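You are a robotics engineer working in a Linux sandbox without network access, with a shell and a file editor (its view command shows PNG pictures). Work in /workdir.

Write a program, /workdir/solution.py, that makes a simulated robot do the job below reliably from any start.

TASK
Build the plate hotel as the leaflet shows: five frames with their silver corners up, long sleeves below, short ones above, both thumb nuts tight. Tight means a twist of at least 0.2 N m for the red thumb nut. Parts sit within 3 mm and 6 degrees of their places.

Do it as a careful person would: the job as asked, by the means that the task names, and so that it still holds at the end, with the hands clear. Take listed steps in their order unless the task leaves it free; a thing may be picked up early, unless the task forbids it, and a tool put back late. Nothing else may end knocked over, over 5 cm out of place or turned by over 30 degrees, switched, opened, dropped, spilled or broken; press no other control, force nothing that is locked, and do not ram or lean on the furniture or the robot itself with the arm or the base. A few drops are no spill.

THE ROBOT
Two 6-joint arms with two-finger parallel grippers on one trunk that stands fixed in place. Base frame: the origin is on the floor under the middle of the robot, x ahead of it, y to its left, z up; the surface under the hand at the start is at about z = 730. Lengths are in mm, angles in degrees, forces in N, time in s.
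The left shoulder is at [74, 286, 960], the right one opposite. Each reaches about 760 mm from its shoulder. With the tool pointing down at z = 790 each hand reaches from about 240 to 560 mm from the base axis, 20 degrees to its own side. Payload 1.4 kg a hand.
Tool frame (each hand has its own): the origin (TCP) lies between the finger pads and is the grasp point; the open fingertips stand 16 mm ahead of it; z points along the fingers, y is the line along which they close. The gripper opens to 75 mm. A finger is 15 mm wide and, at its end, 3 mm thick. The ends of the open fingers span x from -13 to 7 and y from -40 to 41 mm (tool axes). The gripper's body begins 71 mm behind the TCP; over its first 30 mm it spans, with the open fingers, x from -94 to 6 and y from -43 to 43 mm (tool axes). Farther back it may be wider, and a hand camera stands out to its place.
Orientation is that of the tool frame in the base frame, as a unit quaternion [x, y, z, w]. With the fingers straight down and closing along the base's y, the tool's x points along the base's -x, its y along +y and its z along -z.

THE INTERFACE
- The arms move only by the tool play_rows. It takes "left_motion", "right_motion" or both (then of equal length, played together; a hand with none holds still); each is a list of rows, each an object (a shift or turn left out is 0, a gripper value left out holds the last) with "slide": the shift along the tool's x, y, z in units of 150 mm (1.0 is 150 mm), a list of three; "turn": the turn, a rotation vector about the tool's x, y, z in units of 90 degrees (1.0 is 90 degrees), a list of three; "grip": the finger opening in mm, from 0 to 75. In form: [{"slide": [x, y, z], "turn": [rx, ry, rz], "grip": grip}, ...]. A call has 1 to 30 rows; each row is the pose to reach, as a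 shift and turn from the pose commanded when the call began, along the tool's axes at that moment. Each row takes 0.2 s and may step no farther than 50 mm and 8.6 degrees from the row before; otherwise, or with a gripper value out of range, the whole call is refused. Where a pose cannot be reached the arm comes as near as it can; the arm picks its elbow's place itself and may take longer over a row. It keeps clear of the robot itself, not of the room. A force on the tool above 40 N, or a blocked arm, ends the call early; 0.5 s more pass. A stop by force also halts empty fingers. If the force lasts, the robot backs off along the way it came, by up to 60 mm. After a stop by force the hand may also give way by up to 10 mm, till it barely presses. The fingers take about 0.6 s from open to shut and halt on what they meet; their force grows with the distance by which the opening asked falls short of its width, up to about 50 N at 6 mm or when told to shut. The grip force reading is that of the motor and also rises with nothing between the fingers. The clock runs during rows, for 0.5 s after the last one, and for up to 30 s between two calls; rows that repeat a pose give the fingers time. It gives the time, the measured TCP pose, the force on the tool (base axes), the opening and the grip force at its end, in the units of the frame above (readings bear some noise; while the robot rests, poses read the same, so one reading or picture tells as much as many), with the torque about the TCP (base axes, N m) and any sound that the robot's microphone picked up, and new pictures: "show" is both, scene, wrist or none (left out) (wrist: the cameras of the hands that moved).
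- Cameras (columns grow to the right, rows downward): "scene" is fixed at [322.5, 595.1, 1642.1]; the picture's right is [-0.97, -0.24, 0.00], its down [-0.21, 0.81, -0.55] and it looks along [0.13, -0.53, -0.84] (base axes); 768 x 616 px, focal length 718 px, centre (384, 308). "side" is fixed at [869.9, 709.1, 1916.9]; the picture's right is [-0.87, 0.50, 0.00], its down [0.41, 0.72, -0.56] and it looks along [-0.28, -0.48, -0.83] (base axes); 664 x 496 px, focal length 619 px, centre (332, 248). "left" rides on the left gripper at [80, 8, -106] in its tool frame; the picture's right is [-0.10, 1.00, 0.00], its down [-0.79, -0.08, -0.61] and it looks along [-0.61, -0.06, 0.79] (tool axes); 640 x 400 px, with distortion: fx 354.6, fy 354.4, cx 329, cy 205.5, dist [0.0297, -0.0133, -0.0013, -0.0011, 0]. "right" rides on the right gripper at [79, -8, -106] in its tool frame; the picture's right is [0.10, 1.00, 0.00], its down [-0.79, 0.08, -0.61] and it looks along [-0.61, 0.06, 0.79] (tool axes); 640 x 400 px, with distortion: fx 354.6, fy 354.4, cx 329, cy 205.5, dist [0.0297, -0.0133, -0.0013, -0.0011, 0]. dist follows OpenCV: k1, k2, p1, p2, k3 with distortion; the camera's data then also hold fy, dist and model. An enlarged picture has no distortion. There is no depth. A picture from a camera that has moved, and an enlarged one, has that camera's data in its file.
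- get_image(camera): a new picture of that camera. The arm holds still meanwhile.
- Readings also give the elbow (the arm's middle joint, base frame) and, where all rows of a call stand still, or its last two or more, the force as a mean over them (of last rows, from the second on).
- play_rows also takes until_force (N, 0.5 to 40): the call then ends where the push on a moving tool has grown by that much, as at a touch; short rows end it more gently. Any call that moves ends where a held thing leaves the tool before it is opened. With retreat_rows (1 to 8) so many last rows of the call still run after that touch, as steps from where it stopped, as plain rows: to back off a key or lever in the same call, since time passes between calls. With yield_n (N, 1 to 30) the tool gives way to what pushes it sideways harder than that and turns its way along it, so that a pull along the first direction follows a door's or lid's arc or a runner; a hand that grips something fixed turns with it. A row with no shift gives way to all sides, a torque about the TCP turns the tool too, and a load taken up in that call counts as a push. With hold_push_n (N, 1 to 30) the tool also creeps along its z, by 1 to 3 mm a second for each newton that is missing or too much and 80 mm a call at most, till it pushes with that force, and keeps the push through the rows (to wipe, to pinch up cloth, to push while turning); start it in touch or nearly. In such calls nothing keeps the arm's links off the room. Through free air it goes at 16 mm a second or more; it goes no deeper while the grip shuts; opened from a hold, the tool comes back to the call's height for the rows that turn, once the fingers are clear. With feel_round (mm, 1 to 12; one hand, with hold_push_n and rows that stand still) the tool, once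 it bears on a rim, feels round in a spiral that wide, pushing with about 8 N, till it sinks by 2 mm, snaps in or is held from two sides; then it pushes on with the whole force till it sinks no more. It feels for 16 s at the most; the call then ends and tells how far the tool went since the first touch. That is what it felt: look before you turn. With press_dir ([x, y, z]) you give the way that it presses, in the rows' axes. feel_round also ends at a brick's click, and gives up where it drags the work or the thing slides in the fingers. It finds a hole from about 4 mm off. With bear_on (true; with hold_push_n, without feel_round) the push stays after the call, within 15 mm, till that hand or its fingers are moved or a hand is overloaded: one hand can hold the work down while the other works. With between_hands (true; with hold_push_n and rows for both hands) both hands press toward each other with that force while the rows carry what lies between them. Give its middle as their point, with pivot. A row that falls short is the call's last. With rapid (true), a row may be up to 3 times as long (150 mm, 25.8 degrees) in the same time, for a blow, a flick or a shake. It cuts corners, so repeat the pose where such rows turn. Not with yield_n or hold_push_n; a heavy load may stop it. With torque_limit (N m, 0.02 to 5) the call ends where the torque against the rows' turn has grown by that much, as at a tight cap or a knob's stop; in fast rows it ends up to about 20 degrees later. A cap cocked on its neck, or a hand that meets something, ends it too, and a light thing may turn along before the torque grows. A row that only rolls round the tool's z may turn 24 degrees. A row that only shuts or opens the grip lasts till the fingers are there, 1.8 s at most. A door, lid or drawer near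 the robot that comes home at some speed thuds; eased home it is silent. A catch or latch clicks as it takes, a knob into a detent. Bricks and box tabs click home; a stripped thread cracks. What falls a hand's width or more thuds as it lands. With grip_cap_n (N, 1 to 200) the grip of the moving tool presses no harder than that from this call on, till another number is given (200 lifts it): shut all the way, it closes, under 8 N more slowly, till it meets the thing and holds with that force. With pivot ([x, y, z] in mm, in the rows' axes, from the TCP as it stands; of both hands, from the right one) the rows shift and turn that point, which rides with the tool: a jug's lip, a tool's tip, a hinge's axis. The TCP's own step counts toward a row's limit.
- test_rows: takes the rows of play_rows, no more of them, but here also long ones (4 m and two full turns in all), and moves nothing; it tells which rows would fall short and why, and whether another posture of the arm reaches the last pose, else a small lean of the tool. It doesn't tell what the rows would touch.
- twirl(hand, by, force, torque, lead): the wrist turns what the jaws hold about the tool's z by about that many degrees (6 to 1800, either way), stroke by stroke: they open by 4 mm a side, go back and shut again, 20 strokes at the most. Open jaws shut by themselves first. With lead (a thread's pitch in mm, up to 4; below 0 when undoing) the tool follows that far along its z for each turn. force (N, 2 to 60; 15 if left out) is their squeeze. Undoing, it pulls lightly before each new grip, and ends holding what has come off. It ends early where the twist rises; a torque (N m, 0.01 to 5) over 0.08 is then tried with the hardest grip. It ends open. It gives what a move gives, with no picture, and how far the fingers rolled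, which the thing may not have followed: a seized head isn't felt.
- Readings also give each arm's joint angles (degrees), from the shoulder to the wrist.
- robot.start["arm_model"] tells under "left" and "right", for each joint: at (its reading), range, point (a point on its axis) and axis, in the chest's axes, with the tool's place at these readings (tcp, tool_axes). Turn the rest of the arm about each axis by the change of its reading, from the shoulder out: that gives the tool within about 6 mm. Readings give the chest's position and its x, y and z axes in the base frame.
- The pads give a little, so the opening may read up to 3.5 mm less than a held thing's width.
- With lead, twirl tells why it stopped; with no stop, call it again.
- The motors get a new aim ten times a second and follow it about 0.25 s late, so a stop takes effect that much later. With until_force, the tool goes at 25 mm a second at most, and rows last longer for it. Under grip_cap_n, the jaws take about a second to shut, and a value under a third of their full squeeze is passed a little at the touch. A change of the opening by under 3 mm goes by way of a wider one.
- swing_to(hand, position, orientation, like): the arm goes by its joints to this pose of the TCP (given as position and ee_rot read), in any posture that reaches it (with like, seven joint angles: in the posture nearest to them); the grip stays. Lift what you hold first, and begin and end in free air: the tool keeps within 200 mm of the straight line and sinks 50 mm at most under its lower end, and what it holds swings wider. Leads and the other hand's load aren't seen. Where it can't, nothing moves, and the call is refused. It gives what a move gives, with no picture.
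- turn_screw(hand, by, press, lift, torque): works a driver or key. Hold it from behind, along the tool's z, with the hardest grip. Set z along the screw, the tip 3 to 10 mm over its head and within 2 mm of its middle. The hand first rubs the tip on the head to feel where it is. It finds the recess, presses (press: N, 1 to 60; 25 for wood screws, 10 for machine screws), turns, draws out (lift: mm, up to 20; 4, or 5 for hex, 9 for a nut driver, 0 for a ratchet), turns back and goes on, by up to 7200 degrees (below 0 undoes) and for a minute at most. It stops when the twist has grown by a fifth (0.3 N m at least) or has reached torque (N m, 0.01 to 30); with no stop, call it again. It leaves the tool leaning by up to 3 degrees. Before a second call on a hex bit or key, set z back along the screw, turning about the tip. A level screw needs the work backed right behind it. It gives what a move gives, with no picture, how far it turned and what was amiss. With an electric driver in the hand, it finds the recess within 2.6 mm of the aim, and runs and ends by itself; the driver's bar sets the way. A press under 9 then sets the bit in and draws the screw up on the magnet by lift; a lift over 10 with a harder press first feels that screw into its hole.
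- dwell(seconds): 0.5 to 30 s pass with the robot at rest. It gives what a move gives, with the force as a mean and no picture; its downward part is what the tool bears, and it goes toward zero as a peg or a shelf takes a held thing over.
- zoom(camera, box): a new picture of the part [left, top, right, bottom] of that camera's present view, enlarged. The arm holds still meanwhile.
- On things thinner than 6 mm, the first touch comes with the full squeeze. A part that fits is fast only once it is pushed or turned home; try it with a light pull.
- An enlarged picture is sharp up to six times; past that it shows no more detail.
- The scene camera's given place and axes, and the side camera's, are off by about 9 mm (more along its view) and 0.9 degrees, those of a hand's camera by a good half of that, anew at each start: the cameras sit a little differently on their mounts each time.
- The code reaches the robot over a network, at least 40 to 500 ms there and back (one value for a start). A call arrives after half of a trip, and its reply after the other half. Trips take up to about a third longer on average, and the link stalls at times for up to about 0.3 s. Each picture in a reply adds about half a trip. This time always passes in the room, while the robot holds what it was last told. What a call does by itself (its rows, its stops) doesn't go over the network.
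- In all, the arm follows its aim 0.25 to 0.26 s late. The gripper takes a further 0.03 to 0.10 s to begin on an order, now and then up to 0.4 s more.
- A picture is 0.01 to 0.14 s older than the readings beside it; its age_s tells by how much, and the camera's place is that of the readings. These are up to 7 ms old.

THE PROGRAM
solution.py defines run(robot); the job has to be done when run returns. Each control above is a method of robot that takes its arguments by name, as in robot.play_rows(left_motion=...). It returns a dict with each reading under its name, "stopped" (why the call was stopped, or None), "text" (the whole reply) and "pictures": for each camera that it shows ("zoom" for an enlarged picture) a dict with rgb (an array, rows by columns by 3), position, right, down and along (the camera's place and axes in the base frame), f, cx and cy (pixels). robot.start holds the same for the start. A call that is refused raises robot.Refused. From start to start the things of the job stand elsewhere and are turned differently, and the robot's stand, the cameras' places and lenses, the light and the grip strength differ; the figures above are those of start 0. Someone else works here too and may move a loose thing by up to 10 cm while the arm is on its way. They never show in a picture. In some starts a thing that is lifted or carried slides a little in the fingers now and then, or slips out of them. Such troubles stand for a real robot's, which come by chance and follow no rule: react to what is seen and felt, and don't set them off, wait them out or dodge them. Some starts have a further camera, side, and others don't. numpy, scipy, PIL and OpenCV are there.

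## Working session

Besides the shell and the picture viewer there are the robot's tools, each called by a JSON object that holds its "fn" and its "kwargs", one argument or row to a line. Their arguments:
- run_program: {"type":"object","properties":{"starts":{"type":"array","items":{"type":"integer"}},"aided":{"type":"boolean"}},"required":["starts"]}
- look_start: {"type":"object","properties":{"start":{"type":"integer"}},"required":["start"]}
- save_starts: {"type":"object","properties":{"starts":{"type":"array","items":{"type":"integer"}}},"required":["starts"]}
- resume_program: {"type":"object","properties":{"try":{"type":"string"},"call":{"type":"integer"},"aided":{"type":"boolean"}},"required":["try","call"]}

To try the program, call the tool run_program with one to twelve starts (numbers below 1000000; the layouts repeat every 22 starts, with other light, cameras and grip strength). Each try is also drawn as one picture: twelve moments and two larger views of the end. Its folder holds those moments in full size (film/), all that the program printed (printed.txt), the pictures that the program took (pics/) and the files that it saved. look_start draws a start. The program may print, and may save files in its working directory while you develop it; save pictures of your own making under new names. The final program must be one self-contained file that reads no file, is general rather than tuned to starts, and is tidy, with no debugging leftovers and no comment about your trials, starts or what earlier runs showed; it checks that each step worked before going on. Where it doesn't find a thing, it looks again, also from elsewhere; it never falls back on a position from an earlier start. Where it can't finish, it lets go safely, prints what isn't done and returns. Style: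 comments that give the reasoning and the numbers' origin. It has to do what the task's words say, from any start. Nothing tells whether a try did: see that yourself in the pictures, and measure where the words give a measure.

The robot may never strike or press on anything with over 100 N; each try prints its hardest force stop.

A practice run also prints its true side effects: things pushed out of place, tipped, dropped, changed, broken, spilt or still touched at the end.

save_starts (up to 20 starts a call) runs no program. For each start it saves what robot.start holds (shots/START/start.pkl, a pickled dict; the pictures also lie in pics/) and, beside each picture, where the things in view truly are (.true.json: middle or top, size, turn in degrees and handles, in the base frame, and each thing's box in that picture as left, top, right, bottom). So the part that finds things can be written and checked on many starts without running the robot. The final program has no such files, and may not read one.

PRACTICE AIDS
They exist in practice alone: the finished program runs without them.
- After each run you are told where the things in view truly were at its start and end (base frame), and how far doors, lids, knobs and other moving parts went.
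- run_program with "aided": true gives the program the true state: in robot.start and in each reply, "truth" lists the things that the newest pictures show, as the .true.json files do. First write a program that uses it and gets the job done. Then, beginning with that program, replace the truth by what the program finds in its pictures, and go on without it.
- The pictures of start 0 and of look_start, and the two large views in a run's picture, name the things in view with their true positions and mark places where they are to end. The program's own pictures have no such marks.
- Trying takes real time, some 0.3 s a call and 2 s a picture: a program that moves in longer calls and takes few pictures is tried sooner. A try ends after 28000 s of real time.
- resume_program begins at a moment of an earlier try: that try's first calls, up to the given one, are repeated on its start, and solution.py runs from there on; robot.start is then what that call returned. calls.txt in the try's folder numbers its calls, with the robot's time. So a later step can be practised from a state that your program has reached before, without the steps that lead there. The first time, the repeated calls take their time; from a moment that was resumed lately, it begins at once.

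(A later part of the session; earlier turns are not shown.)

```bash
cd /workdir && cat dev/m6.py
```

```text
# ---------------------------------------------------------------- planning

class Mishap(Exception):
    """A step did not go as planned."""


OTHER = {'left': 'right', 'right': 'left'}
# Gaps are told apart up to FAR.  PAD is the middle of the pads' tips in the tool frame, HOVER the
# height above a grasp from which the hand takes its last look and at which it clears standing sleeves.
FAR, PAD, HOVER = 30., np.array([-2.5, 0, 12.]), 55.
# A rod would roll out from between the very tips, so it is held farther in.
PALM = np.array([-7., 0, 4.])
# The room that the finished hotel takes up, and the room round it in which nothing is set down.
TOWER, YARD = (Slab('dark', [(-102 - m, 102 + m, -52 - m, 52 + m, 0, 218)], [], 8) for m in (0, 23))
# A stacked frame together with the space under it, which no hand is to enter.
STOREY = Slab('dark', [(-68, 68, -47, 47, -40, 12), (-99, 99, -15.5, 15.5, -40, 12)], SILVER_CORNERS, 8)


def beads(a, b, n, radius):
    return np.c_[np.linspace(a, b, n), np.full(n, radius)]


@lru_cache(None)
def hand_balls(side):
    """Balls (x, y, z, radius) in the tool frame that cover the shut hand, and the way in which each opens."""
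    finger = np.concatenate([beads((6 - r, y, z), (x + r, y, z), 4, r) for z, x, y, r in (
        (14.5, -10, 1.5, 2.5), (9, -14, 2, 3), (3, -20, 2.5, 3.5), (-4, -26, 3.5, 4.5), (-13, -34, 5, 6),
        (-24, -43, 8, 8), (-38, -55, 11, 11), (-56, -75, 14, 14))])
    y = 9 * SIGN[side]
    body = np.concatenate([beads((x, -30, -86), (x, 30, -86), 4, 19) for x in (-9, -32, -56, -79)] + [
        beads((0, -38, -63), (0, 38, -63), 6, 10), beads((-89, -38, -76), (-89, 38, -76), 13, 10),
        beads((-44, 0, -115), (-44, 0, -175), 3, 37), beads((5, y, -122), (70, y, -122), 7, 10), [(92, y, -122, 18)]])
    opens = np.outer(np.repeat([.5, -.5, 0], [len(finger), len(finger), len(body)]), [0, 1, 0, 0])
    return np.r_[finger, finger * [1, -1, 1, 1], body], opens


def balls(side, q, opening, held=np.zeros((0, 3))):
    """The balls of a hand, the points that it holds, and its arm, for an array of postures."""
    T, places, axes = chain(side, q)
    shut, opens = hand_balls(side)
    own = np.r_[shut + opens * opening, np.c_[held, np.full(len(held), 2)]]
    own = np.dstack([own[:, :3] @ T[:, :3, :3].transpose(0, 2, 1) + T[:, None, :3, 3], np.tile(own[:, 3], (len(q), 1))])
    shoulder, elbow, knuckle, wrist = places[:, 1:5].transpose(1, 0, 2)
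    links = ((shoulder + elbow) / 2, elbow, 3, 38), (elbow, knuckle, 7, 42), (knuckle, wrist - 70 * axes[:, 4], 3, 40)
    return np.hstack([own] + [np.dstack([np.linspace(a, b, n, axis=1), np.full((len(q), n), r)]) for a, b, n, r in links])


def spread(points, poses):
    """Points as balls, at each of an array of poses."""
    X = points @ poses[:, :3, :3].transpose(0, 2, 1) + poses[:, None, :3, 3]
    return np.dstack([X, np.zeros(X.shape[:2])])


class Cloud:
    """Balls as an obstacle."""

    def __init__(self, cloud):
        self.centres, self.radii = cloud[:, :3], cloud[:, 3]
        self.bounds = np.stack([(self.centres.T - self.radii).min(1), (self.centres.T + self.radii).max(1)], -1)

    def distance(self, X):
        return (norm(X[:, None] - self.centres) - self.radii).min(1)


def gap(cloud, shape, T=np.eye(4)):
    """For each row of balls, its least distance from a shape at T."""
    extent = apply(T, corners(*shape.bounds.ravel()))
    reach = cloud[..., 3:] + FAR
    row, column = np.nonzero(((cloud[..., :3] + reach > extent.min(0)) & (cloud[..., :3] - reach < extent.max(0))).all(-1))
    out = np.full(len(cloud), FAR)
    for batch in np.array_split(np.arange(len(row)), len(row) // 2000 + 1):
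        near = cloud[row[batch], column[batch]]
        np.minimum.at(out, row[batch], shape.distance(apply(inv(T), near[:, :3])) - near[:, 3])
    return out


def holding(p, azimuth, tilt):
    """The tool pose that has its pads at p."""
    return tool(p, azimuth, tilt) @ pose(-PAD)


def bearing(side, p):
    """Distance and direction of a place from a shoulder."""
    d = np.asarray(p)[..., :2] - root(side)[:2]
    return norm(d), np.arctan2(d[..., 1], d[..., 0])


def sweep(start, goal, turn):
    """Poses on the way along the table from one place to another, with this turn on the way."""
    t = np.linspace(0, 1, 9)
    return pose(start[:3, 3] + np.outer(t, (goal - start)[:3, 3]), about(2, yaw_of(start) + t * turn))


class Haul:
    """How a hand holds one of the rods to drag the base.  A rod is round, so the hand need not turn with it."""

    def __init__(self, side, end, height, tilt, aside):
        self.side, self.pad, self.tilt, self.aside = side, np.array([end * SPAN, 0, height, 1]), tilt * DEG, aside * DEG

    def poses(self, way, back=0.):
        """Tool poses for poses of the base; with `back`, so many mm before the rod."""
        pads = (way @ self.pad)[..., :3]
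        azimuth = bearing(self.side, pads)[1] + self.aside
        return tool(pads - back * about(2, azimuth)[..., 0] + back / 3 * UP, azimuth, self.tilt) @ pose(-PALM)


class Grasp:
    """The tool's pose in a part's frame when it holds it (`held`), and when it comes to take it.

    The two differ where the hand comes askew or rolled: the pads then turn the part as they shut.
    Its use is to 'thread' the part, only to 'fetch' it, or only to 'tow' it along the table."""

    def __init__(self, pad, azimuth, tilt, width, use, cost=0., askew=0, roll=0):
        # A rolled hand comes lower and toward its lower finger, so that both fingers touch at once.
        aside = np.array([abs(roll) / 15, roll * abs(roll) / 500, abs(roll) / 5.5])
        self.coming = tool(pad - aside, (azimuth + askew) * DEG, tilt * DEG, roll * DEG) @ pose(-PAD)
        self.tilt = np.arctan2(np.sin(tilt * DEG) * np.cos(roll * DEG), np.cos(tilt * DEG))
        self.held = holding(pad, azimuth * DEG, self.tilt)
        self.width, self.opening = width, width + 18 + abs(askew + roll) / 3
        self.use, self.cost = use, cost


def pitch_of(T):
    """How a part at T rests, as its turn about its own y: 0 upright, 90 or 270 lying, 180 on its head."""
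    return round(np.arctan2(-T[2, 0], T[2, 2]) / (90 * DEG)) % 4 * 90


@lru_cache(None)
def grasps(kind, side, pitch):
    """A tilted hand reaches farther and can follow a part farther down its rod, but its camera hangs lower."""
    if kind == 'frame':
        # Across an ear and the short bar behind it, a frame can't droop and the rod passes between the fingers.
        spots = [((75.5, 0, 11), 47, a) for a in (-90, 90)] + [((x, 39, 10), 16, a) for x in (-38, 0, 38) for a in (0, 180)]
        # The tip of an ear comes nearest to the robot, but a frame that is lifted by it would turn in the pads.
        tips = [((75.5, -10, 12.5), 47, 90), ((75.5, 10, 12.5), 47, -90), ((89, 0, 12), 31, 180)]
        return [Grasp(pad, azimuth, tilt, width, 'thread' if azimuth == -90 * SIGN[side] and not askew else 'fetch',
                      abs(tilt - 38) / 3 + abs(askew) + (width != 47) * abs(pad[0]) / 4, askew)
                for pad, width, azimuth in spots for tilt in (22, 28, 34, 40, 45, 50) for askew in (0, -16, 16)
                if (tilt > 40 or not askew) and pitch == 0] + [
            Grasp(pad, azimuth, tilt, width, 'tow', 25 + abs(askew) / 2, askew)
            for pad, width, azimuth in tips for tilt in (49, 52.5) for askew in (0, -15, 15, -30, 30) if pitch == 0]
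    width, height = 2 * SHAPES[kind].radius, {'long': 28, 'short': 15, 'nut': 13}[kind]
    if pitch == 0:
        # At the very end of its reach the hand takes a sleeve by its top, at last rolled to keep its camera off the table.
        # The lower finger then trails by 5 mm, and would squeeze the sleeve out if it ended short of the middle.
        top = SHAPES[kind].height - 4
        return [Grasp((0, 0, height), 0, tilt, width, 'thread', abs(tilt - 37) / 2) for tilt in (15, 22, 28, 33, 38, 44, 50, 56)] + [
            Grasp((6, 0, top + 4) if roll else (-2, 0, top), 0, tilt, width, 'fetch', tilt / 2 + roll, roll=roll * SIGN[side])
            for tilt, roll in ((52, 0), (55, 0), (58, 0), (60.5, 0), (64.5, 35), (67.5, 45), (69.5, 45))]
    if kind != 'nut':
        return [Grasp((0, 0, height), 0, tilt, width, 'thread', abs(tilt - 75) / 3) for tilt in range(60, 101, 10)] + [
            Grasp((-2, 0, 12), 0, tilt, width, 'fetch', abs(tilt - 75) / 3) for tilt in (110, 120, 130, 136, 142)]
    # At the table a hand can tilt from -38 to 55 degrees, which is just enough to give a nut a quarter turn.
    return [Grasp((0, 0, 5.5 if pitch == 180 else 11.5), 0, pitch + tilt, width, 'fetch') for tilt in (-38, -35, 0, 30, 52, 55)]


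class Hold:
    """One way to take a part that stands at `stance`: its cost, the arm's balls, the parts in the way."""

    def __init__(self, part, side, grasp, stance, cost, cloud):
        self.part, self.side, self.grasp, self.stance, self.cost, self.cloud = part, side, grasp, stance, cost, cloud
        self.pose, self.blockers, self.shut_in, self.failures = stance @ grasp.coming, [], False, 0

    def resembles(self, other):
        apart = self.pose - other.pose
        return self.side == other.side and norm(apart[:3, 3]) < 25 and abs(apart[:3, :3]).max() < .2

    def can_rest(self, pitch):
        """Whether the hand's tilt allows it to set the part down at this pitch."""
        return pitch == pitch_of(self.stance) or -39 * DEG < wrap(self.grasp.tilt - pitch * DEG) < 56 * DEG


class Planner(World):
    """Chooses grasps, places, viewpoints and ways by reach and by clearance."""

    def __init__(self, arms):
        super().__init__(arms)
        self.failed_holds, self.failed_views, self.failed_sites, self.site = [], [], [], None

    @contextmanager
    def supposing(self, part, T):
        """Plan for a while as if a loose part were at T."""
        was, part.rest = part.rest, T @ inv(twist(self.x[self.slots[part]]))
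        try:
            yield
        finally:
            part.rest = was

    def base(self):
        return self.loose('base')[0]

    def held(self, side):
        return next((p for p in self.parts if p.holder == side), None)

    def solid(self, part):
        """A part as an obstacle: a shape and its pose."""
        return STOREY if part.kind == 'frame' and part in self.stack() else part.shape, self.where(part)

    def end(self, side):
        """Each arm serves the rod on its own side; this is the way to that rod along the base's x."""
        return np.sign(self.where(self.base())[1, 0]) * SIGN[side]

    def threaded(self, side):
        return [p for p in self.stack() if p.rest[0, 3] * self.end(side) > -9]

    def top(self, side):
        """How high the base and what is stacked on it reach at a side's rod."""
        return SHAPES['base'].height + sum(p.shape.height for p in self.threaded(side))

    def due(self):
        """The sides whose rods are ready for the next part."""
        return [side for side in SIGN if self.top(side) <= self.top(OTHER[side])]

    def seat(self, kind, side, foot, azimuth=0.):
        """A part's pose on a side's rod, its foot so high above the table, held from this azimuth."""
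        T = self.where(self.base()) @ pose([0, 0, foot], about(2, (self.end(side) < 0) * np.pi))
        return T if kind == 'frame' else pose(apply(T, [SPAN, 0, 0]), about(2, np.asarray(azimuth, float)))

    def postures(self, side, T):
        """Joint angles for tool poses, and a cost that grows toward the ends of reach and is endless beyond."""
        q, room = ik(side, T)
        read = q - self.x[self.slots[side, 'zero']]
        spare = np.minimum(read - LOW, HIGH - read).min(-1) / DEG
        cost = 150 / np.maximum(room, 1) + 40 / np.maximum(spare, 1) + 8 * q[..., 4] ** 2
        return q, np.where((room > 7) & (spare > 4) & (abs(q[..., 4]) < 65 * DEG), cost, np.inf)

    def cloud(self, side, q):
        """Balls of an arm with what it now holds."""
        part = self.held(side)
        held = [] if part is None else [apply(inv(self.where(side)) @ self.where(part), part.shape.skin)]
        return balls(side, q, self.arms[side].opening, *held)

    def room_gaps(self, cloud):
        """Distances from the table and the trunk, and from the walls and the leaflet as they stand about the peg plate.

        The leaflet leans back from somewhere beyond 295 mm."""
        gaps = [cloud[..., 2] - TABLE, box_distance(cloud[..., :3], TRUNK) - 12]
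        if self.room() is not None:
            x, y, z = apply(inv(self.room()), cloud[..., :3]).transpose(2, 0, 1)
            gaps += [488 - abs(y), np.maximum(295 + z / 5 - x, -90 - y)]
        return np.minimum((gaps - cloud[..., 3]).min(2), FAR)

    def gaps(self, cloud, but=(), arm=None):
        """Distances from each piece of the room, from each part that no hand holds, and from an arm as it stands."""
        gaps = [gap(cloud, *self.solid(p)) for p in self.parts if p.holder not in SIGN and p not in but]
        if self.wary:
            # What has just been lost may hang on the rods.
            gaps.append(gap(cloud, TOWER, self.where(self.base())))
        if arm:
            gaps.append(gap(cloud, Cloud(self.cloud(arm, self.joints(arm)[None])[0] + [0, 0, 0, 12])))
        return np.array([*self.room_gaps(cloud), *gaps])

    def clearance(self, cloud, but=(), arm=None):
        return self.gaps(cloud, but, arm).min(0)

    def route(self, side, goal):
        """The shortest clear way to a posture, by a raised and drawn-in posture near each end; None if there is none."""
        ends, stops = np.array([self.joints(side), goal]), []
        gaps = lambda q: self.gaps(self.cloud(side, q), arm=OTHER[side])
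        moves = np.array(np.meshgrid([0, -50, -110, -190], [0, -70, 70], [0, 40, 90, 160, 250])).reshape(3, -1).T
        for q in ends:
            vias = pose(moves @ about(2, q[0]).T) @ fk(side, q)
            vias, cost = self.postures(side, np.r_[vias[1:], tool(vias[:, :3, 3], q[0], 25 * DEG)])
            vias = vias[np.isfinite(cost)]
            stops.append(np.r_[[q], vias[gaps(vias).min(0) > 12]])
        # An end that seems to overlap one thing gives no licence to touch another.
        least, tips = gaps(ends), fk(side, ends)[:, :3, 3]
        least = np.minimum(least, least.min(0).clip(4))[:, None]

        @lru_cache(None)
        def shortfall(a, b):
            """The way should keep 22 mm clear, except near its ends, where it must only not come closer."""
            q = paced(side, np.array([a, b]), 14.)
            wanted = (least - 2 + .25 * norm(fk(side, q)[:, None, :3, 3] - tips)).min(2).clip(None, 22)
            return ((wanted - gaps(q)) / wanted.clip(4)).max()

        paths = np.stack(np.broadcast_arrays(ends[0], stops[0][:, None], stops[1], goal), 2).reshape(-1, 4, 6)
        paths = paths[norm(np.diff(paths, axis=1) * [2, 2, 1.5, 1, 1, .7]).sum(1).argsort()[:2500]]
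        for leeway in (0, .4, .8):
            for path in paths:
                if all(shortfall(tuple(path[i]), tuple(path[i + 1])) <= leeway for i in (0, 2, 1)):
< truncated lines 284-302 >
...art):
        """All ways in which a hand can reach a loose part without meeting anything fixed."""
        out = []
        for side in SIGN:
            every = self.stances(part, side)
            for pitch in set(map(pitch_of, every)):
                stances = every[[pitch_of(T) == pitch for T in every]]
                for grasp in grasps(part.kind, side, pitch):
                    q, cost = self.postures(side, np.array([stances, pose(HOVER * UP) @ stances]) @ grasp.coming)
                    for i in np.flatnonzero(np.isfinite(cost.sum(0))):
                        out.append(Hold(part, side, grasp, stances[i], grasp.cost + cost[:, i].max(),
                                        balls(side, q[:, i], grasp.opening).reshape(-1, 4)))
        if not out:
            return []
        cloud = np.array([hold.cloud for hold in out])
        # A part that lies where the leaflet was thought to stand shows that it isn't there.
        fixed = np.minimum(self.room_gaps(cloud)[:3].min(0), gap(cloud, part.shape, self.where(part)) + 3)
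        for other in self.parts:
            if other is not part and other.holder not in SIGN:
                gaps = gap(cloud, *self.solid(other))
                if other.kind == 'plate':
                    fixed = np.minimum(fixed, gaps)
                for i in np.flatnonzero(gaps < 12):
                    out[i].cost += 12 - max(gaps[i], 0)
                    if other.kind == 'base' or other.holder is not None:
                        out[i].shut_in |= gaps[i] < 8
                    elif gaps[i] < 3 and other.kind != 'plate':
                        out[i].blockers.append(other)
        for hold, least in zip(out, fixed):
            hold.failures = sum(map(hold.resembles, self.failed_holds))
            hold.cost += 2 * max(5 - least, 0) + 100 * len(hold.blockers) + 40 * hold.failures
        return sorted((hold for hold, least in zip(out, fixed) if least > .5), key=lambda hold: hold.cost)

    def threading(self, kind, side, held, width):
        """The cost of putting a part that is held so on a side's rod, and the azimuth to do it from."""
        azimuths = bearing(side, self.seat('nut', side, 0)[:3, 3])[1] + np.array([0, -12, 12]) * DEG
        seats = np.array([self.seat(kind, side, ROD_TOP + h, a) for a in azimuths for h in (24, -10)])
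        q, cost = self.postures(side, seats @ held)
        cost = cost.reshape(-1, 2).max(1) + np.where(self.clearance(balls(side, q[1::2], width + 16)) > 0, 0, np.inf)
        return cost.min(), azimuths[cost.argmin()]

    def stroke(self, side, held):
        """The azimuths between which a hand can turn a nut on its rod, the anticlockwise one first."""
        azimuths = bearing(side, self.seat('nut', side, 0)[:3, 3])[1] + np.arange(-75, 76, 5) * DEG
        poses, nuts = self.seat('nut', side, ROD_TOP - 5, azimuths) @ held, [p for p in self.stack() if p.kind == 'nut']
        q, cost = self.postures(side, poses)
        # Within 20 mm of full stretch the elbow turns so much that its lag makes the hand miss the nut's height.
        bad = (cost > 25) | (ik(side, poses)[1] < 20) | (self.clearance(balls(side, q, 44), but=nuts) < 4)
        first, last = (np.argmax(np.r_[half[1:], True]) for half in (bad[15:], bad[15::-1]))
        return azimuths[15 + first], azimuths[15 - last]

    def depth(self, side, held, kind, azimuth, opening):
        """The least height of its foot to which a hand can follow a part down its rod."""
        feet = np.linspace(ROD_TOP - 10, self.top(side) + .5, 30)
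        q, cost = self.postures(side, np.array([self.seat(kind, side, foot, azimuth) for foot in feet]) @ held)
        bad = np.isinf(cost) | (self.clearance(balls(side, q, opening)) < 3)
        return feet[np.argmax(np.r_[bad[1:], True])]

    def best_hold(self, part, side):
        """The cheapest way for a side to take a part and thread it, with its cost."""
        known, best = {}, (np.inf, None)
        for hold in self.holds(part):
            if hold.side == side and hold.grasp.use == 'thread' and not hold.shut_in and hold.failures < 3 and hold.cost < best[0]:
                if hold.grasp not in known:
                    known[hold.grasp] = self.threading(part.kind, side, hold.grasp.held, hold.grasp.width)[0]
                best = min(best, (hold.cost + known[hold.grasp], hold), key=lambda option: option[0])
        return best

    def fetching(self, part):
        """The ways to take a part only to put it elsewhere."""
        return [hold for hold in self.holds(part) if not hold.shut_in]

    def handy(self, part, sides):
        """Whether one of the sides can take a part and thread it, or any hand can stand a lying nut up."""
        if part.kind == 'nut' and self.where(part)[2, 2] < .7:
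            return any(hold.can_rest(0) and hold.cost < 60 for hold in self.fetching(part))
        return min(self.best_hold(part, side)[0] for side in sides) < 90

    def spot(self, hold, pitch, sides, keep):
        """A free place at which this hold can set its part down at a pitch, and at which it is handy for the sides.

        `keep` lists further shapes, with their poses, that it has to stay clear of."""
        part, side, lying = hold.part, hold.side, pitch % 180
        rise = part.shape.radius if lying else part.shape.height / 2
        grid = np.stack(np.meshgrid(np.arange(220, 700, 20.), np.arange(-480, 481, 20.), TABLE + rise), -1).reshape(-1, 3)
        poses = pose(grid[self.on_table(grid, 25), None], about(2, np.arange(24) * 15 * DEG) @ about(1, pitch * DEG))
        poses = poses.reshape(-1, 4, 4) @ pose(-part.shape.height / 2 * UP)
        q, cost = self.postures(side, poses @ hold.grasp.held)
        cost += self.postures(side, pose(HOVER * UP) @ poses @ hold.grasp.held)[1] / 4
        # A part is easiest to take some 420 mm from the shoulder, a frame across the arm, a lying sleeve along it.
        for served in sides:
            distance, direction = bearing(served, poses[:, :3, 3])
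            axis = poses[:, :2, 2 if lying else 1]
            askew = abs(wrap(np.arctan2(axis[:, 1], axis[:, 0]) - direction, np.pi)) / DEG
            cost += (abs(distance - 420) / 5 + askew / 3 * bool(lying or part.kind == 'frame')) / len(sides)
        cost += norm(poses[:, :3, 3] - hold.stance[:3, 3]) / 40
        poses, q, cost = (a[np.isfinite(cost)] for a in (poses, q, cost))
        skin = spread(part.shape.skin, poses)
        others = keep + [(p.shape, self.where(p)) for p in self.parts if p.holder is None and p is not part]
        free = np.min([gap(skin, *other) for other in others], 0)
        cost += (FAR - free) + 60 * (free < 14) + np.where((free > 7) & self.on_table(skin[..., :3], 15).all(1), 0, np.inf)
        order = np.argsort(cost)[:min(np.isfinite(cost).sum(), 600)]
        order = order[self.clearance(balls(side, q[order], hold.grasp.opening), but=[part]) > .5]
        # Places that differ little from one that has been tried are passed over.
        tried, axis = [], 0 if part.kind == 'frame' else 2
        for T in poses[order]:
            if len(tried) < 30 and not any(norm((T - old)[:3, 3]) < 25 and norm((T - old)[:3, axis]) < .3 for old in tried):
                with self.supposing(part, T), self.supposing(self.base(), self.site):
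                    if self.handy(part, sides):
                        return T
                tried.append(T)
        return None

    def towing(self, hold):
        """The clearest shift by which a hold can slide its frame 70 mm toward the shoulder."""
        def freedom(shift):
            moves = pose(np.outer([.5, 1], shift))
            hand = balls(hold.side, ik(hold.side, moves @ hold.pose)[0], hold.grasp.opening)
            frame = spread(hold.part.shape.skin, moves @ hold.stance)
            return min(12, *(self.gaps(cloud, but=[hold.part])[1:].min() for cloud in (hand, frame)))

        direction = bearing(hold.side, hold.stance[:3, 3])[1]
        return max(-70 * about(2, direction + np.array([0, -20, 20, -40, 40, -55, 55]) * DEG)[..., 0], key=freedom)

    def station(self):
        """The way along which to drag the base, with the hands' hauls, and the parts to fetch away before that.

        Where the base may stay there are no hauls."""
        start, room = self.where(self.base()), self.room()
        goals = [flat(room[0, 3] + x, y, yaw * DEG)
                 for x in (110, 145, 180) for y in range(-150, 151, 30) for yaw in (72, 90, 108)]
        turns = [(T, wrap(yaw_of(T) + half - yaw_of(start))) for T in goals for half in (0, np.pi)]
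        ways = np.array([sweep(start, start, 0)] + [sweep(start, T, turn) for T, turn in turns if abs(turn) < 115 * DEG])
        cost, chores = np.zeros(len(ways)), [[] for _ in ways]
        for i, T in enumerate(ways[:, -1]):
            rods = sorted(apply(T, [(end * SPAN, 0, 0) for end in BOTH]), key=lambda p: -p[1])
            # Beyond 585 mm from its shoulder a hand has no room to turn a nut; it takes frames square to the base.
            far = max(bearing(side, rod)[0] for side, rod in zip(SIGN, rods))
            askew = abs(wrap(yaw_of(T) - np.pi / 2, np.pi)) / DEG
            cost[i] = max(far - 500, 0) + 2 * askew + 300 * (far > 585 or askew > 20)
        cost[1:] += 110 + 40 * len(self.stack()) + norm(ways[1:, -1] - start)[:, :3].sum(1) / 20
        for part in self.loose('plate', 'frame', 'long', 'short', 'nut'):
            gaps = TOWER.distance(spread(apply(self.where(part), part.shape.skin), inv(ways.reshape(-1, 4, 4)))[..., :3])
            gaps = gaps.min(1).reshape(len(ways), -1)
            swept = gaps.min(1) < np.minimum(10, gaps[:, 0] - 2)
            if part.kind == 'plate':
                cost[swept] = np.inf
                continue
            holds = self.holds(part)
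            now = min([hold.cost for hold in holds if not hold.shut_in], default=np.inf)
            cloud = np.array([hold.cloud for hold in holds[::len(holds) // 40 + 1]])
            for i in np.flatnonzero(np.isfinite(cost)):
                if swept[i] or gaps[i, -1] < 1 or holds and gap(cloud, TOWER, ways[i, -1]).max() < 10:
                    # For a frame it is hard to find another place.
                    cost[i] += min(20 + 50 * (part.kind == 'frame') + now / 2, 900)
                    chores[i].append((now, part))
        for site in self.failed_sites:
            cost += 1000 * (norm(ways[:, -1, :3, 3] - site[:3, 3]) < 50) * [bool(some) for some in chores]
        for i in cost.argsort()[:np.isfinite(cost).sum()]:
            first = [part for now, part in sorted(chores[i], key=lambda chore: chore[0]) if now < np.inf]
            hauls = self.hauls(ways[i], first) if i else None
            if hauls or i == 0:
                say('station', i, ways[i, -1, :2, 3], yaw_of(ways[i, -1]) / DEG, cost[i], 'best', cost.min(), 'stay', cost[0], [(p.kind, self.where(p)[:2, 3].round(), round(c, 0)) for c, p in chores[i]])  # DEV
                self.site = ways[i, -1]
                return ways[i], hauls, first

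    def hauls(self, way, but):
        """How both hands can drag the base along a way, once the parts `but` are gone; None if they can't.

        The lower they hold the rods the less the base tips, but the nearer the cameras come to the table."""
        options, own = {side: [] for side in SIGN}, [self.base()] + self.stack()
        heights = [h for h in (90, 110, 135, 165, 195) if h > max(map(self.top, SIGN)) + 25]
        for side in SIGN:
            for height, tilt, aside in product(heights, (42, 50, 58, 64), (-20, 0, 20)):
                haul = Haul(side, np.sign(way[-1, 1, 0]) * SIGN[side], height, tilt, aside)
                q, cost = self.postures(side, np.r_[haul.poses(way[:1], 45), haul.poses(way), haul.poses(way[-1:], 45)])
                if np.isfinite(cost).all():
                    cloud = balls(side, q, 40)
                    if min(gap(c[None], SHAPES['base'], T)[0] for c, T in zip(cloud[1:], way)) > 5:
                        spare = self.clearance(cloud, but + own).min()
                        options[side].append((cost.max() + height / 4 + 3 * max(15 - spare, 0), haul, cloud, spare))
        pairs = product(*([option for option in options[side] if option[3] > 6] for side in SIGN))
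        for a, b in sorted(pairs, key=lambda pair: pair[0][0] + pair[1][0])[:150]:
            # The robot's own guard stops the arms while the balls are still 25 mm apart.
            if all(gap(x[None], Cloud(y + [0, 0, 0, 20]))[0] > 20 for x, y in zip(a[2], b[2])):
                return a[1], b[1]
        return None

    def viewpoint(self, side, points, busy):
        """A posture from which a side's camera sees the points well, across the line of the other, busy hand."""
        aim, worker = points.mean(0), self.cloud(OTHER[side], busy[None])[0]
        azimuth, rise, distance, pitch, aside = (a.ravel() for a in np.meshgrid(
            np.arange(24) * 15 * DEG, np.array([18, 30, 44]) * DEG, [240, 300, 370], np.array([16, 28]) * DEG,
            np.array([-18, 0, 18]) * DEG))
        # The camera looks 38 degrees off the fingers, which fill the far half of its picture.
        eyes = aim - distance[:, None] * tool(aim, azimuth, np.pi / 2 - rise)[:, :3, 2]
        T = tool(eyes, azimuth + aside, np.pi / 2 - rise - pitch) @ pose(-self.mounts[side][:3, 3])
        q, cost = self.postures(side, T)
        line = fk(OTHER[side], busy)[:3, :3] @ [0, 1, 0]
        cost += distance / 12 + rise / DEG / 4 + 15 * abs(aside) - 40 * (about(2, azimuth)[:, :, 0] @ line) ** 2
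        q, cost, T, eyes = (a[np.isfinite(cost)] for a in (q, cost, T, eyes))
        cloud = balls(side, q, 75)
        cost += np.where(np.minimum(self.clearance(cloud), gap(cloud, Cloud(worker + [0, 0, 0, 20]))) > 25, 0, np.inf)
        shown = self.views_of(side, T, points) & ~self.behind(eyes, points, worker[worker[:, 3] > 2])
        cost += 80 * (1 - shown.mean(1)) + 30 * sum(norm(eyes - eye) < 90 for eye in self.failed_views)
        if not np.isfinite(cost).any():
            raise Mishap('the %s hand finds no place to look from' % side)
        return q[cost.argmin()]

    def distrust(self, side):
        """Have later viewpoints keep away from where a hand's camera is now."""
        self.failed_views.append(apply(self.where(side), self.mounts[side][:3, 3]))

    def views_of(self, side, T, points):
        """Which points a hand's camera has in its picture from each tool pose; it sees 42 by 29 degrees to each side."""
        X = spread(points, inv(T @ self.mounts[side]))
        return (abs(X[..., :2]) < X[..., 2:3] * [.8, .5]).all(-1)

    @staticmethod
    def behind(eyes, points, cloud):
        """Which points the balls hide from each eye."""
        rays = (points - eyes[:, None])[:, :, None]
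        to = (cloud[:, :3] - eyes[:, None])[:, None]
        t = np.clip((rays * to).sum(-1) / (rays * rays).sum(-1), 0, 1)
        return (norm(to - t[..., None] * rays) < cloud[:, 3]).any(-1)
```

```bash
cd /workdir && cat dev/m4.py
```

```text
# ---------------------------------------------------------------- moving and looking

def paced(side, path, stride):
    """Rows along a path of joint angles: one for each stride in mm, shorter ones at both ends."""
    fine = np.concatenate([np.linspace(a, b, 12, endpoint=False) for a, b in zip(path, path[1:])] + [path[-1:]])
    change = np.diff(fk(side, fine), axis=0)
    # A turn of the hand or of a joint counts as the way of a point 250 mm off its axis.
    turn = np.maximum(norm(norm(change[:, :3, :3])) / np.sqrt(2), abs(np.diff(fine, axis=0)).max(1))
    # Near full stretch the readings trail the elbow, by 0.3 s at a bend of 20 degrees and as 1 / bend^2 beyond.
    # A hand would dip by centimetres unnoticed, so the elbow is slowed till it trails by under a degree.
    stretch = 12 * stride * abs(np.diff(1 / np.maximum(fine[:, 2] - STRAIGHT, .2)))
    way = np.r_[0, np.cumsum(np.max([norm(change[:, :3, 3]), 250 * turn, stretch], 0))]
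    shares = np.r_[.6, np.ones(int(way[-1] / stride)), .45, .15]
    return np.stack([np.interp(way[-1] * np.cumsum(shares) / shares.sum(), way, q) for q in fine.T], -1)


class Rig:
    """The robot with what is believed of it: moves to true poses and takes pictures."""

    def __init__(self, robot):
        self.robot, self.reply = robot, robot.start
        if restore(self): return  # DEV
        self.arms = {side: Arm(side, robot.start) for side in SIGN}
        self.world = Planner(self.arms)
        self.views = {name: View(name, picture) for name, picture in robot.start['pictures'].items()}
        for side, arm in self.arms.items():
            self.world.mounts[side] = inv(arm.read_pose) @ self.views[side].given

    def note(self, reply):
        self.reply = reply
        for arm in self.arms.values():
            arm.read(reply)

    def take_charge(self, side):
        """Swing to where the hand is: that is the one move after which its command is known for certain."""
        arm = self.arms[side]
        q = np.clip(arm.q + arm.lead(arm.q), LOW, HIGH)
        T = fk(side, q)
        try:
            self.note(self.robot.swing_to(hand=side, position=T[:3, 3].tolist(), like=self.reply[side + '_joint angles'],
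                                          orientation=Rotation.from_matrix(T[:3, :3]).as_quat().tolist()))
        except self.robot.Refused:
            say('swing refused', side)  # DEV
            return
        arm.command, arm.way, arm.astray = q, np.zeros(6), bool(self.reply['stopped'])

    def send(self, tracks, grip=None, **options):
        """Play tracks of joint commands, of equal length; grip is an opening for all hands that take part."""
        tracks = {side: np.clip(track, LOW, HIGH) for side, track in tracks.items()}
        tracks = subdivided(tracks, {side: self.arms[side].command for side in tracks})
        grip = {} if grip is None else {'grip': float(grip)}
        for i in range(0, max(map(len, tracks.values())), 30):
            rows = {s + '_motion': rows_for(s, self.arms[s].command, t[i:i + 30], grip) for s, t in tracks.items()}
            self.note(self.robot.play_rows(**rows, **options))
            for side, track in tracks.items():
                self.arms[side].command = track[i:i + 30][-1]
                self.arms[side].astray |= 'short by' in self.reply['text']
            log(self)  # DEV
            if self.reply['stopped']:
                # A stop sets the commands of both arms to about where they are.
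                for arm in self.arms.values():
                    arm.command, arm.astray = arm.q, True
                raise Mishap(self.reply['stopped'])
        for arm in self.arms.values():
            arm.pass_to(arm.q)

    def follow(self, paths, grip=None, free=True, **options):
        """Lead arms along paths of true joint angles.  In free air they have to arrive."""
        tracks = {}
        for side, path in paths.items():
            if self.arms[side].astray:
                self.take_charge(side)
            tracks[side] = self.arms[side].commands([q - self.world.slack(side, q) for q in np.r_[path, path[-1:]]])
        self.send(tracks, grip, **options)
        for side in paths if free else ():
            arm = self.arms[side]
            if abs(arm.strain()).max() > 4 * DEG:
                arm.astray = True
                say('held up', arm.strain() / DEG)  # DEV
                raise Mishap('the %s arm is held up' % side)

    def go(self, side, T, stride=30., **options):
        """Move a hand along the straight line to a pose."""
        q, room = ik(side, blend(self.world.where(side), T, 6))
        if room[-1] < 3:
            raise Mishap('the %s hand cannot reach so far' % side)
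        self.follow({side: paced(side, np.r_[[self.world.joints(side)], q], stride)}, **options)

    def rise(self, side, height, stride):
        """Lift a hand straight up, by as much of this height as its reach allows."""
        poses = shifted(self.world.where(side), np.outer(np.linspace(0, height, 12), UP))
        self.go(side, poses[np.argmax(np.r_[ik(side, poses[1:])[1] < 6, True])], stride, free=False)

    def together(self, poses, stride, **options):
        """Move both hands in step through equally many poses."""
        paths = {side: np.r_[[self.world.joints(side)], ik(side, T)[0]] for side, T in poses.items()}
        rows = max(len(paced(side, path, stride)) for side, path in paths.items())
        t = np.interp(np.arange(1, rows + 1), [0, rows - 1, rows], [0, 1 - .3 / rows, 1])
        self.follow({side: np.stack([np.interp(t, np.linspace(0, 1, len(q)), q) for q in path.T], -1)
                     for side, path in paths.items()}, **options)

    def travel(self, side, q, **options):
        """Move an arm to a posture, round all that is in the way."""
        if abs(q - self.world.joints(side)).max() > 2 * DEG or options:
            path = self.world.route(side, q)
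            if path is None:
                self.rise(side, 50, 12)
                path = self.world.route(side, q)
            if path is None:
                raise Mishap('there is no clear way for the %s arm' % side)
            self.follow({side: paced(side, path, 36.)}, **options)

    def grip(self, sides, opening, **options):
        self.send({side: [self.arms[side].command] for side in sides}, opening, **options)

    def grips(self, side, width):
        """The pads give by up to 3.5 mm."""
        return -4.5 < self.arms[side].opening - width < 2

    def shut(self, sides, width, force=200):
        """Close on things of this width, and tell whether they are held.  Fingers that start late get more time."""
        for _ in range(3):
            self.grip(sides, 0, grip_cap_n=force)
            if all(self.arms[side].opening < width + 1 for side in sides):
                break
        return all(self.grips(side, width) for side in sides)

    def nudge(self, side, step):
        """Turn some joints a little.  The others get a command in the middle of their friction, and so stay."""
        arm, way, rows = self.arms[side], np.sign(step), 1 + int(abs(step).max() / (.35 * DEG))
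        first = arm.q + arm.lead(arm.q) + way * (arm.friction(arm.q) + LASH * (1 - way * arm.play))
        arm.way, arm.moved = np.where(way != 0, way, arm.way), way != 0
        self.send({side: [first + step * (k + 1) / rows for k in range(rows)]})

    def trim(self, side, goal, points, tolerance, tries, weights):
        """Bring points of the tool to where they lie at the goal pose; gives what is left, in mm times the weights.

        Each joint that moves errs, the elbow most, so the fewest and lightest joints do it."""
        arm, owed = self.arms[side], np.zeros(6)
        for attempt in range(tries + 1):
            T = self.world.where(side)
            here = apply(T, points)
            miss = (apply(goal, points) - here) @ weights.T
            turn = T[:3, :3] @ untwist(inv(T) @ goal)[3:]
            say('   trim', (apply(goal, points) - here).ravel(), turn / DEG)  # DEV
            if norm(miss).max() < tolerance or attempt == tries:
                return norm(miss).max()
            places, axes = chain(side, arm.q)[1:]
            A = np.concatenate([weights @ np.cross(axes, p - places).T for p in here] + [30 * axes.T])
            b, options = np.r_[miss.ravel(), 30 * turn], []
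            for used in np.array(list(np.ndindex((2,) * 6)))[1:]:
                step = used * np.linalg.solve((A * used).T @ (A * used) + 15 ** 2 * np.eye(6), (A * used).T @ b)
                risk = norm(A.T) * used * JUDDER * np.where(np.sign(step) == arm.way, 1, 1.3)
                options.append((norm(A @ step - b) ** 2 + risk @ risk, step))
            # A joint that stuck gets the last step on top, or at least its judder.
            step, before = min(options, key=lambda o: o[0])[1], arm.q
            step = step + owed * (owed * step > 0)
            self.nudge(side, step)
            owed = np.sign(step) * np.maximum(abs(step), JUDDER) * (abs(arm.q - before) < .3 * abs(step))

    def sink(self, side, depth):
        """Lower a hand by its shoulder alone: at the height of the rod tips that is straight down."""
        places, axes = chain(side, self.arms[side].q)[1:]
        self.nudge(side, depth * np.eye(6)[1] / -np.cross(axes[1], self.world.where(side)[:3, 3] - places[1])[2])

    def jiggle(self, side, point):
        """Press a point of the tool down with 4 N while a side force of 2.5 N circles, to shake a hole down its chamfer.

        That is half of what would tip the base.  The elbow is left to stick; the other joints are led past their friction."""
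        arm = self.arms[side]
        T, places, axes = chain(side, arm.q)
        bend = lambda force: (np.cross(apply(T, point) - places, force) * axes).sum(1) / 1000 / STIFFNESS
        pressing = arm.q + arm.lead(arm.q) + bend(-4 * UP) + arm.friction(arm.q) * np.eye(6)[1]
        asides = [bend(2.5 * turn[:, 0]) for turn in about(2, np.arange(9) * 45 * DEG)]
        arm.way, arm.moved = np.zeros(6), np.zeros(6, bool)
        self.send({side: [pressing + aside + np.sign(aside) * arm.friction(arm.q) * [1, 0, 0, 1, 1, 1] for aside in asides] + [pressing]})

    def view_of(self, camera, picture):
        view = View(camera, picture)
        if camera in SIGN:
            # A hand camera's data tell the arm's pose more finely, and more lately, than the readings.
            arm = self.arms[camera]
            arm.q = ik(camera, view.given @ inv(self.world.mounts[camera]))[0]
            arm.pass_to(arm.q)
        return view

    def look(self, camera):
        reply = self.robot.get_image(camera=camera)
        TRUTH[:] = reply.get('truth') or []  # DEV
        return self.view_of(camera, reply['pictures'][camera])

    def zoom(self, camera, points, margin):
        """Enlarge the part of a camera's view that shows these points of the room, with a margin in mm."""
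        view = self.views[camera]
        X = apply(inv(self.world.where(view)), points)
        uv, pad = view.px(X), margin * view.f[0] / max(X[:, 2].min(), 50)
        half = np.clip(((np.ptp(uv, axis=0) / 2 + pad) / view.size).max(), 1 / 12, .5) * view.size
        middle = np.clip((uv.min(0) + uv.max(0)) / 2, half, view.size - half)
        box = [int(v) for v in np.r_[middle - half, middle + half]]
        return self.view_of(camera, self.robot.zoom(camera=camera, box=box)['pictures']['zoom'])
```

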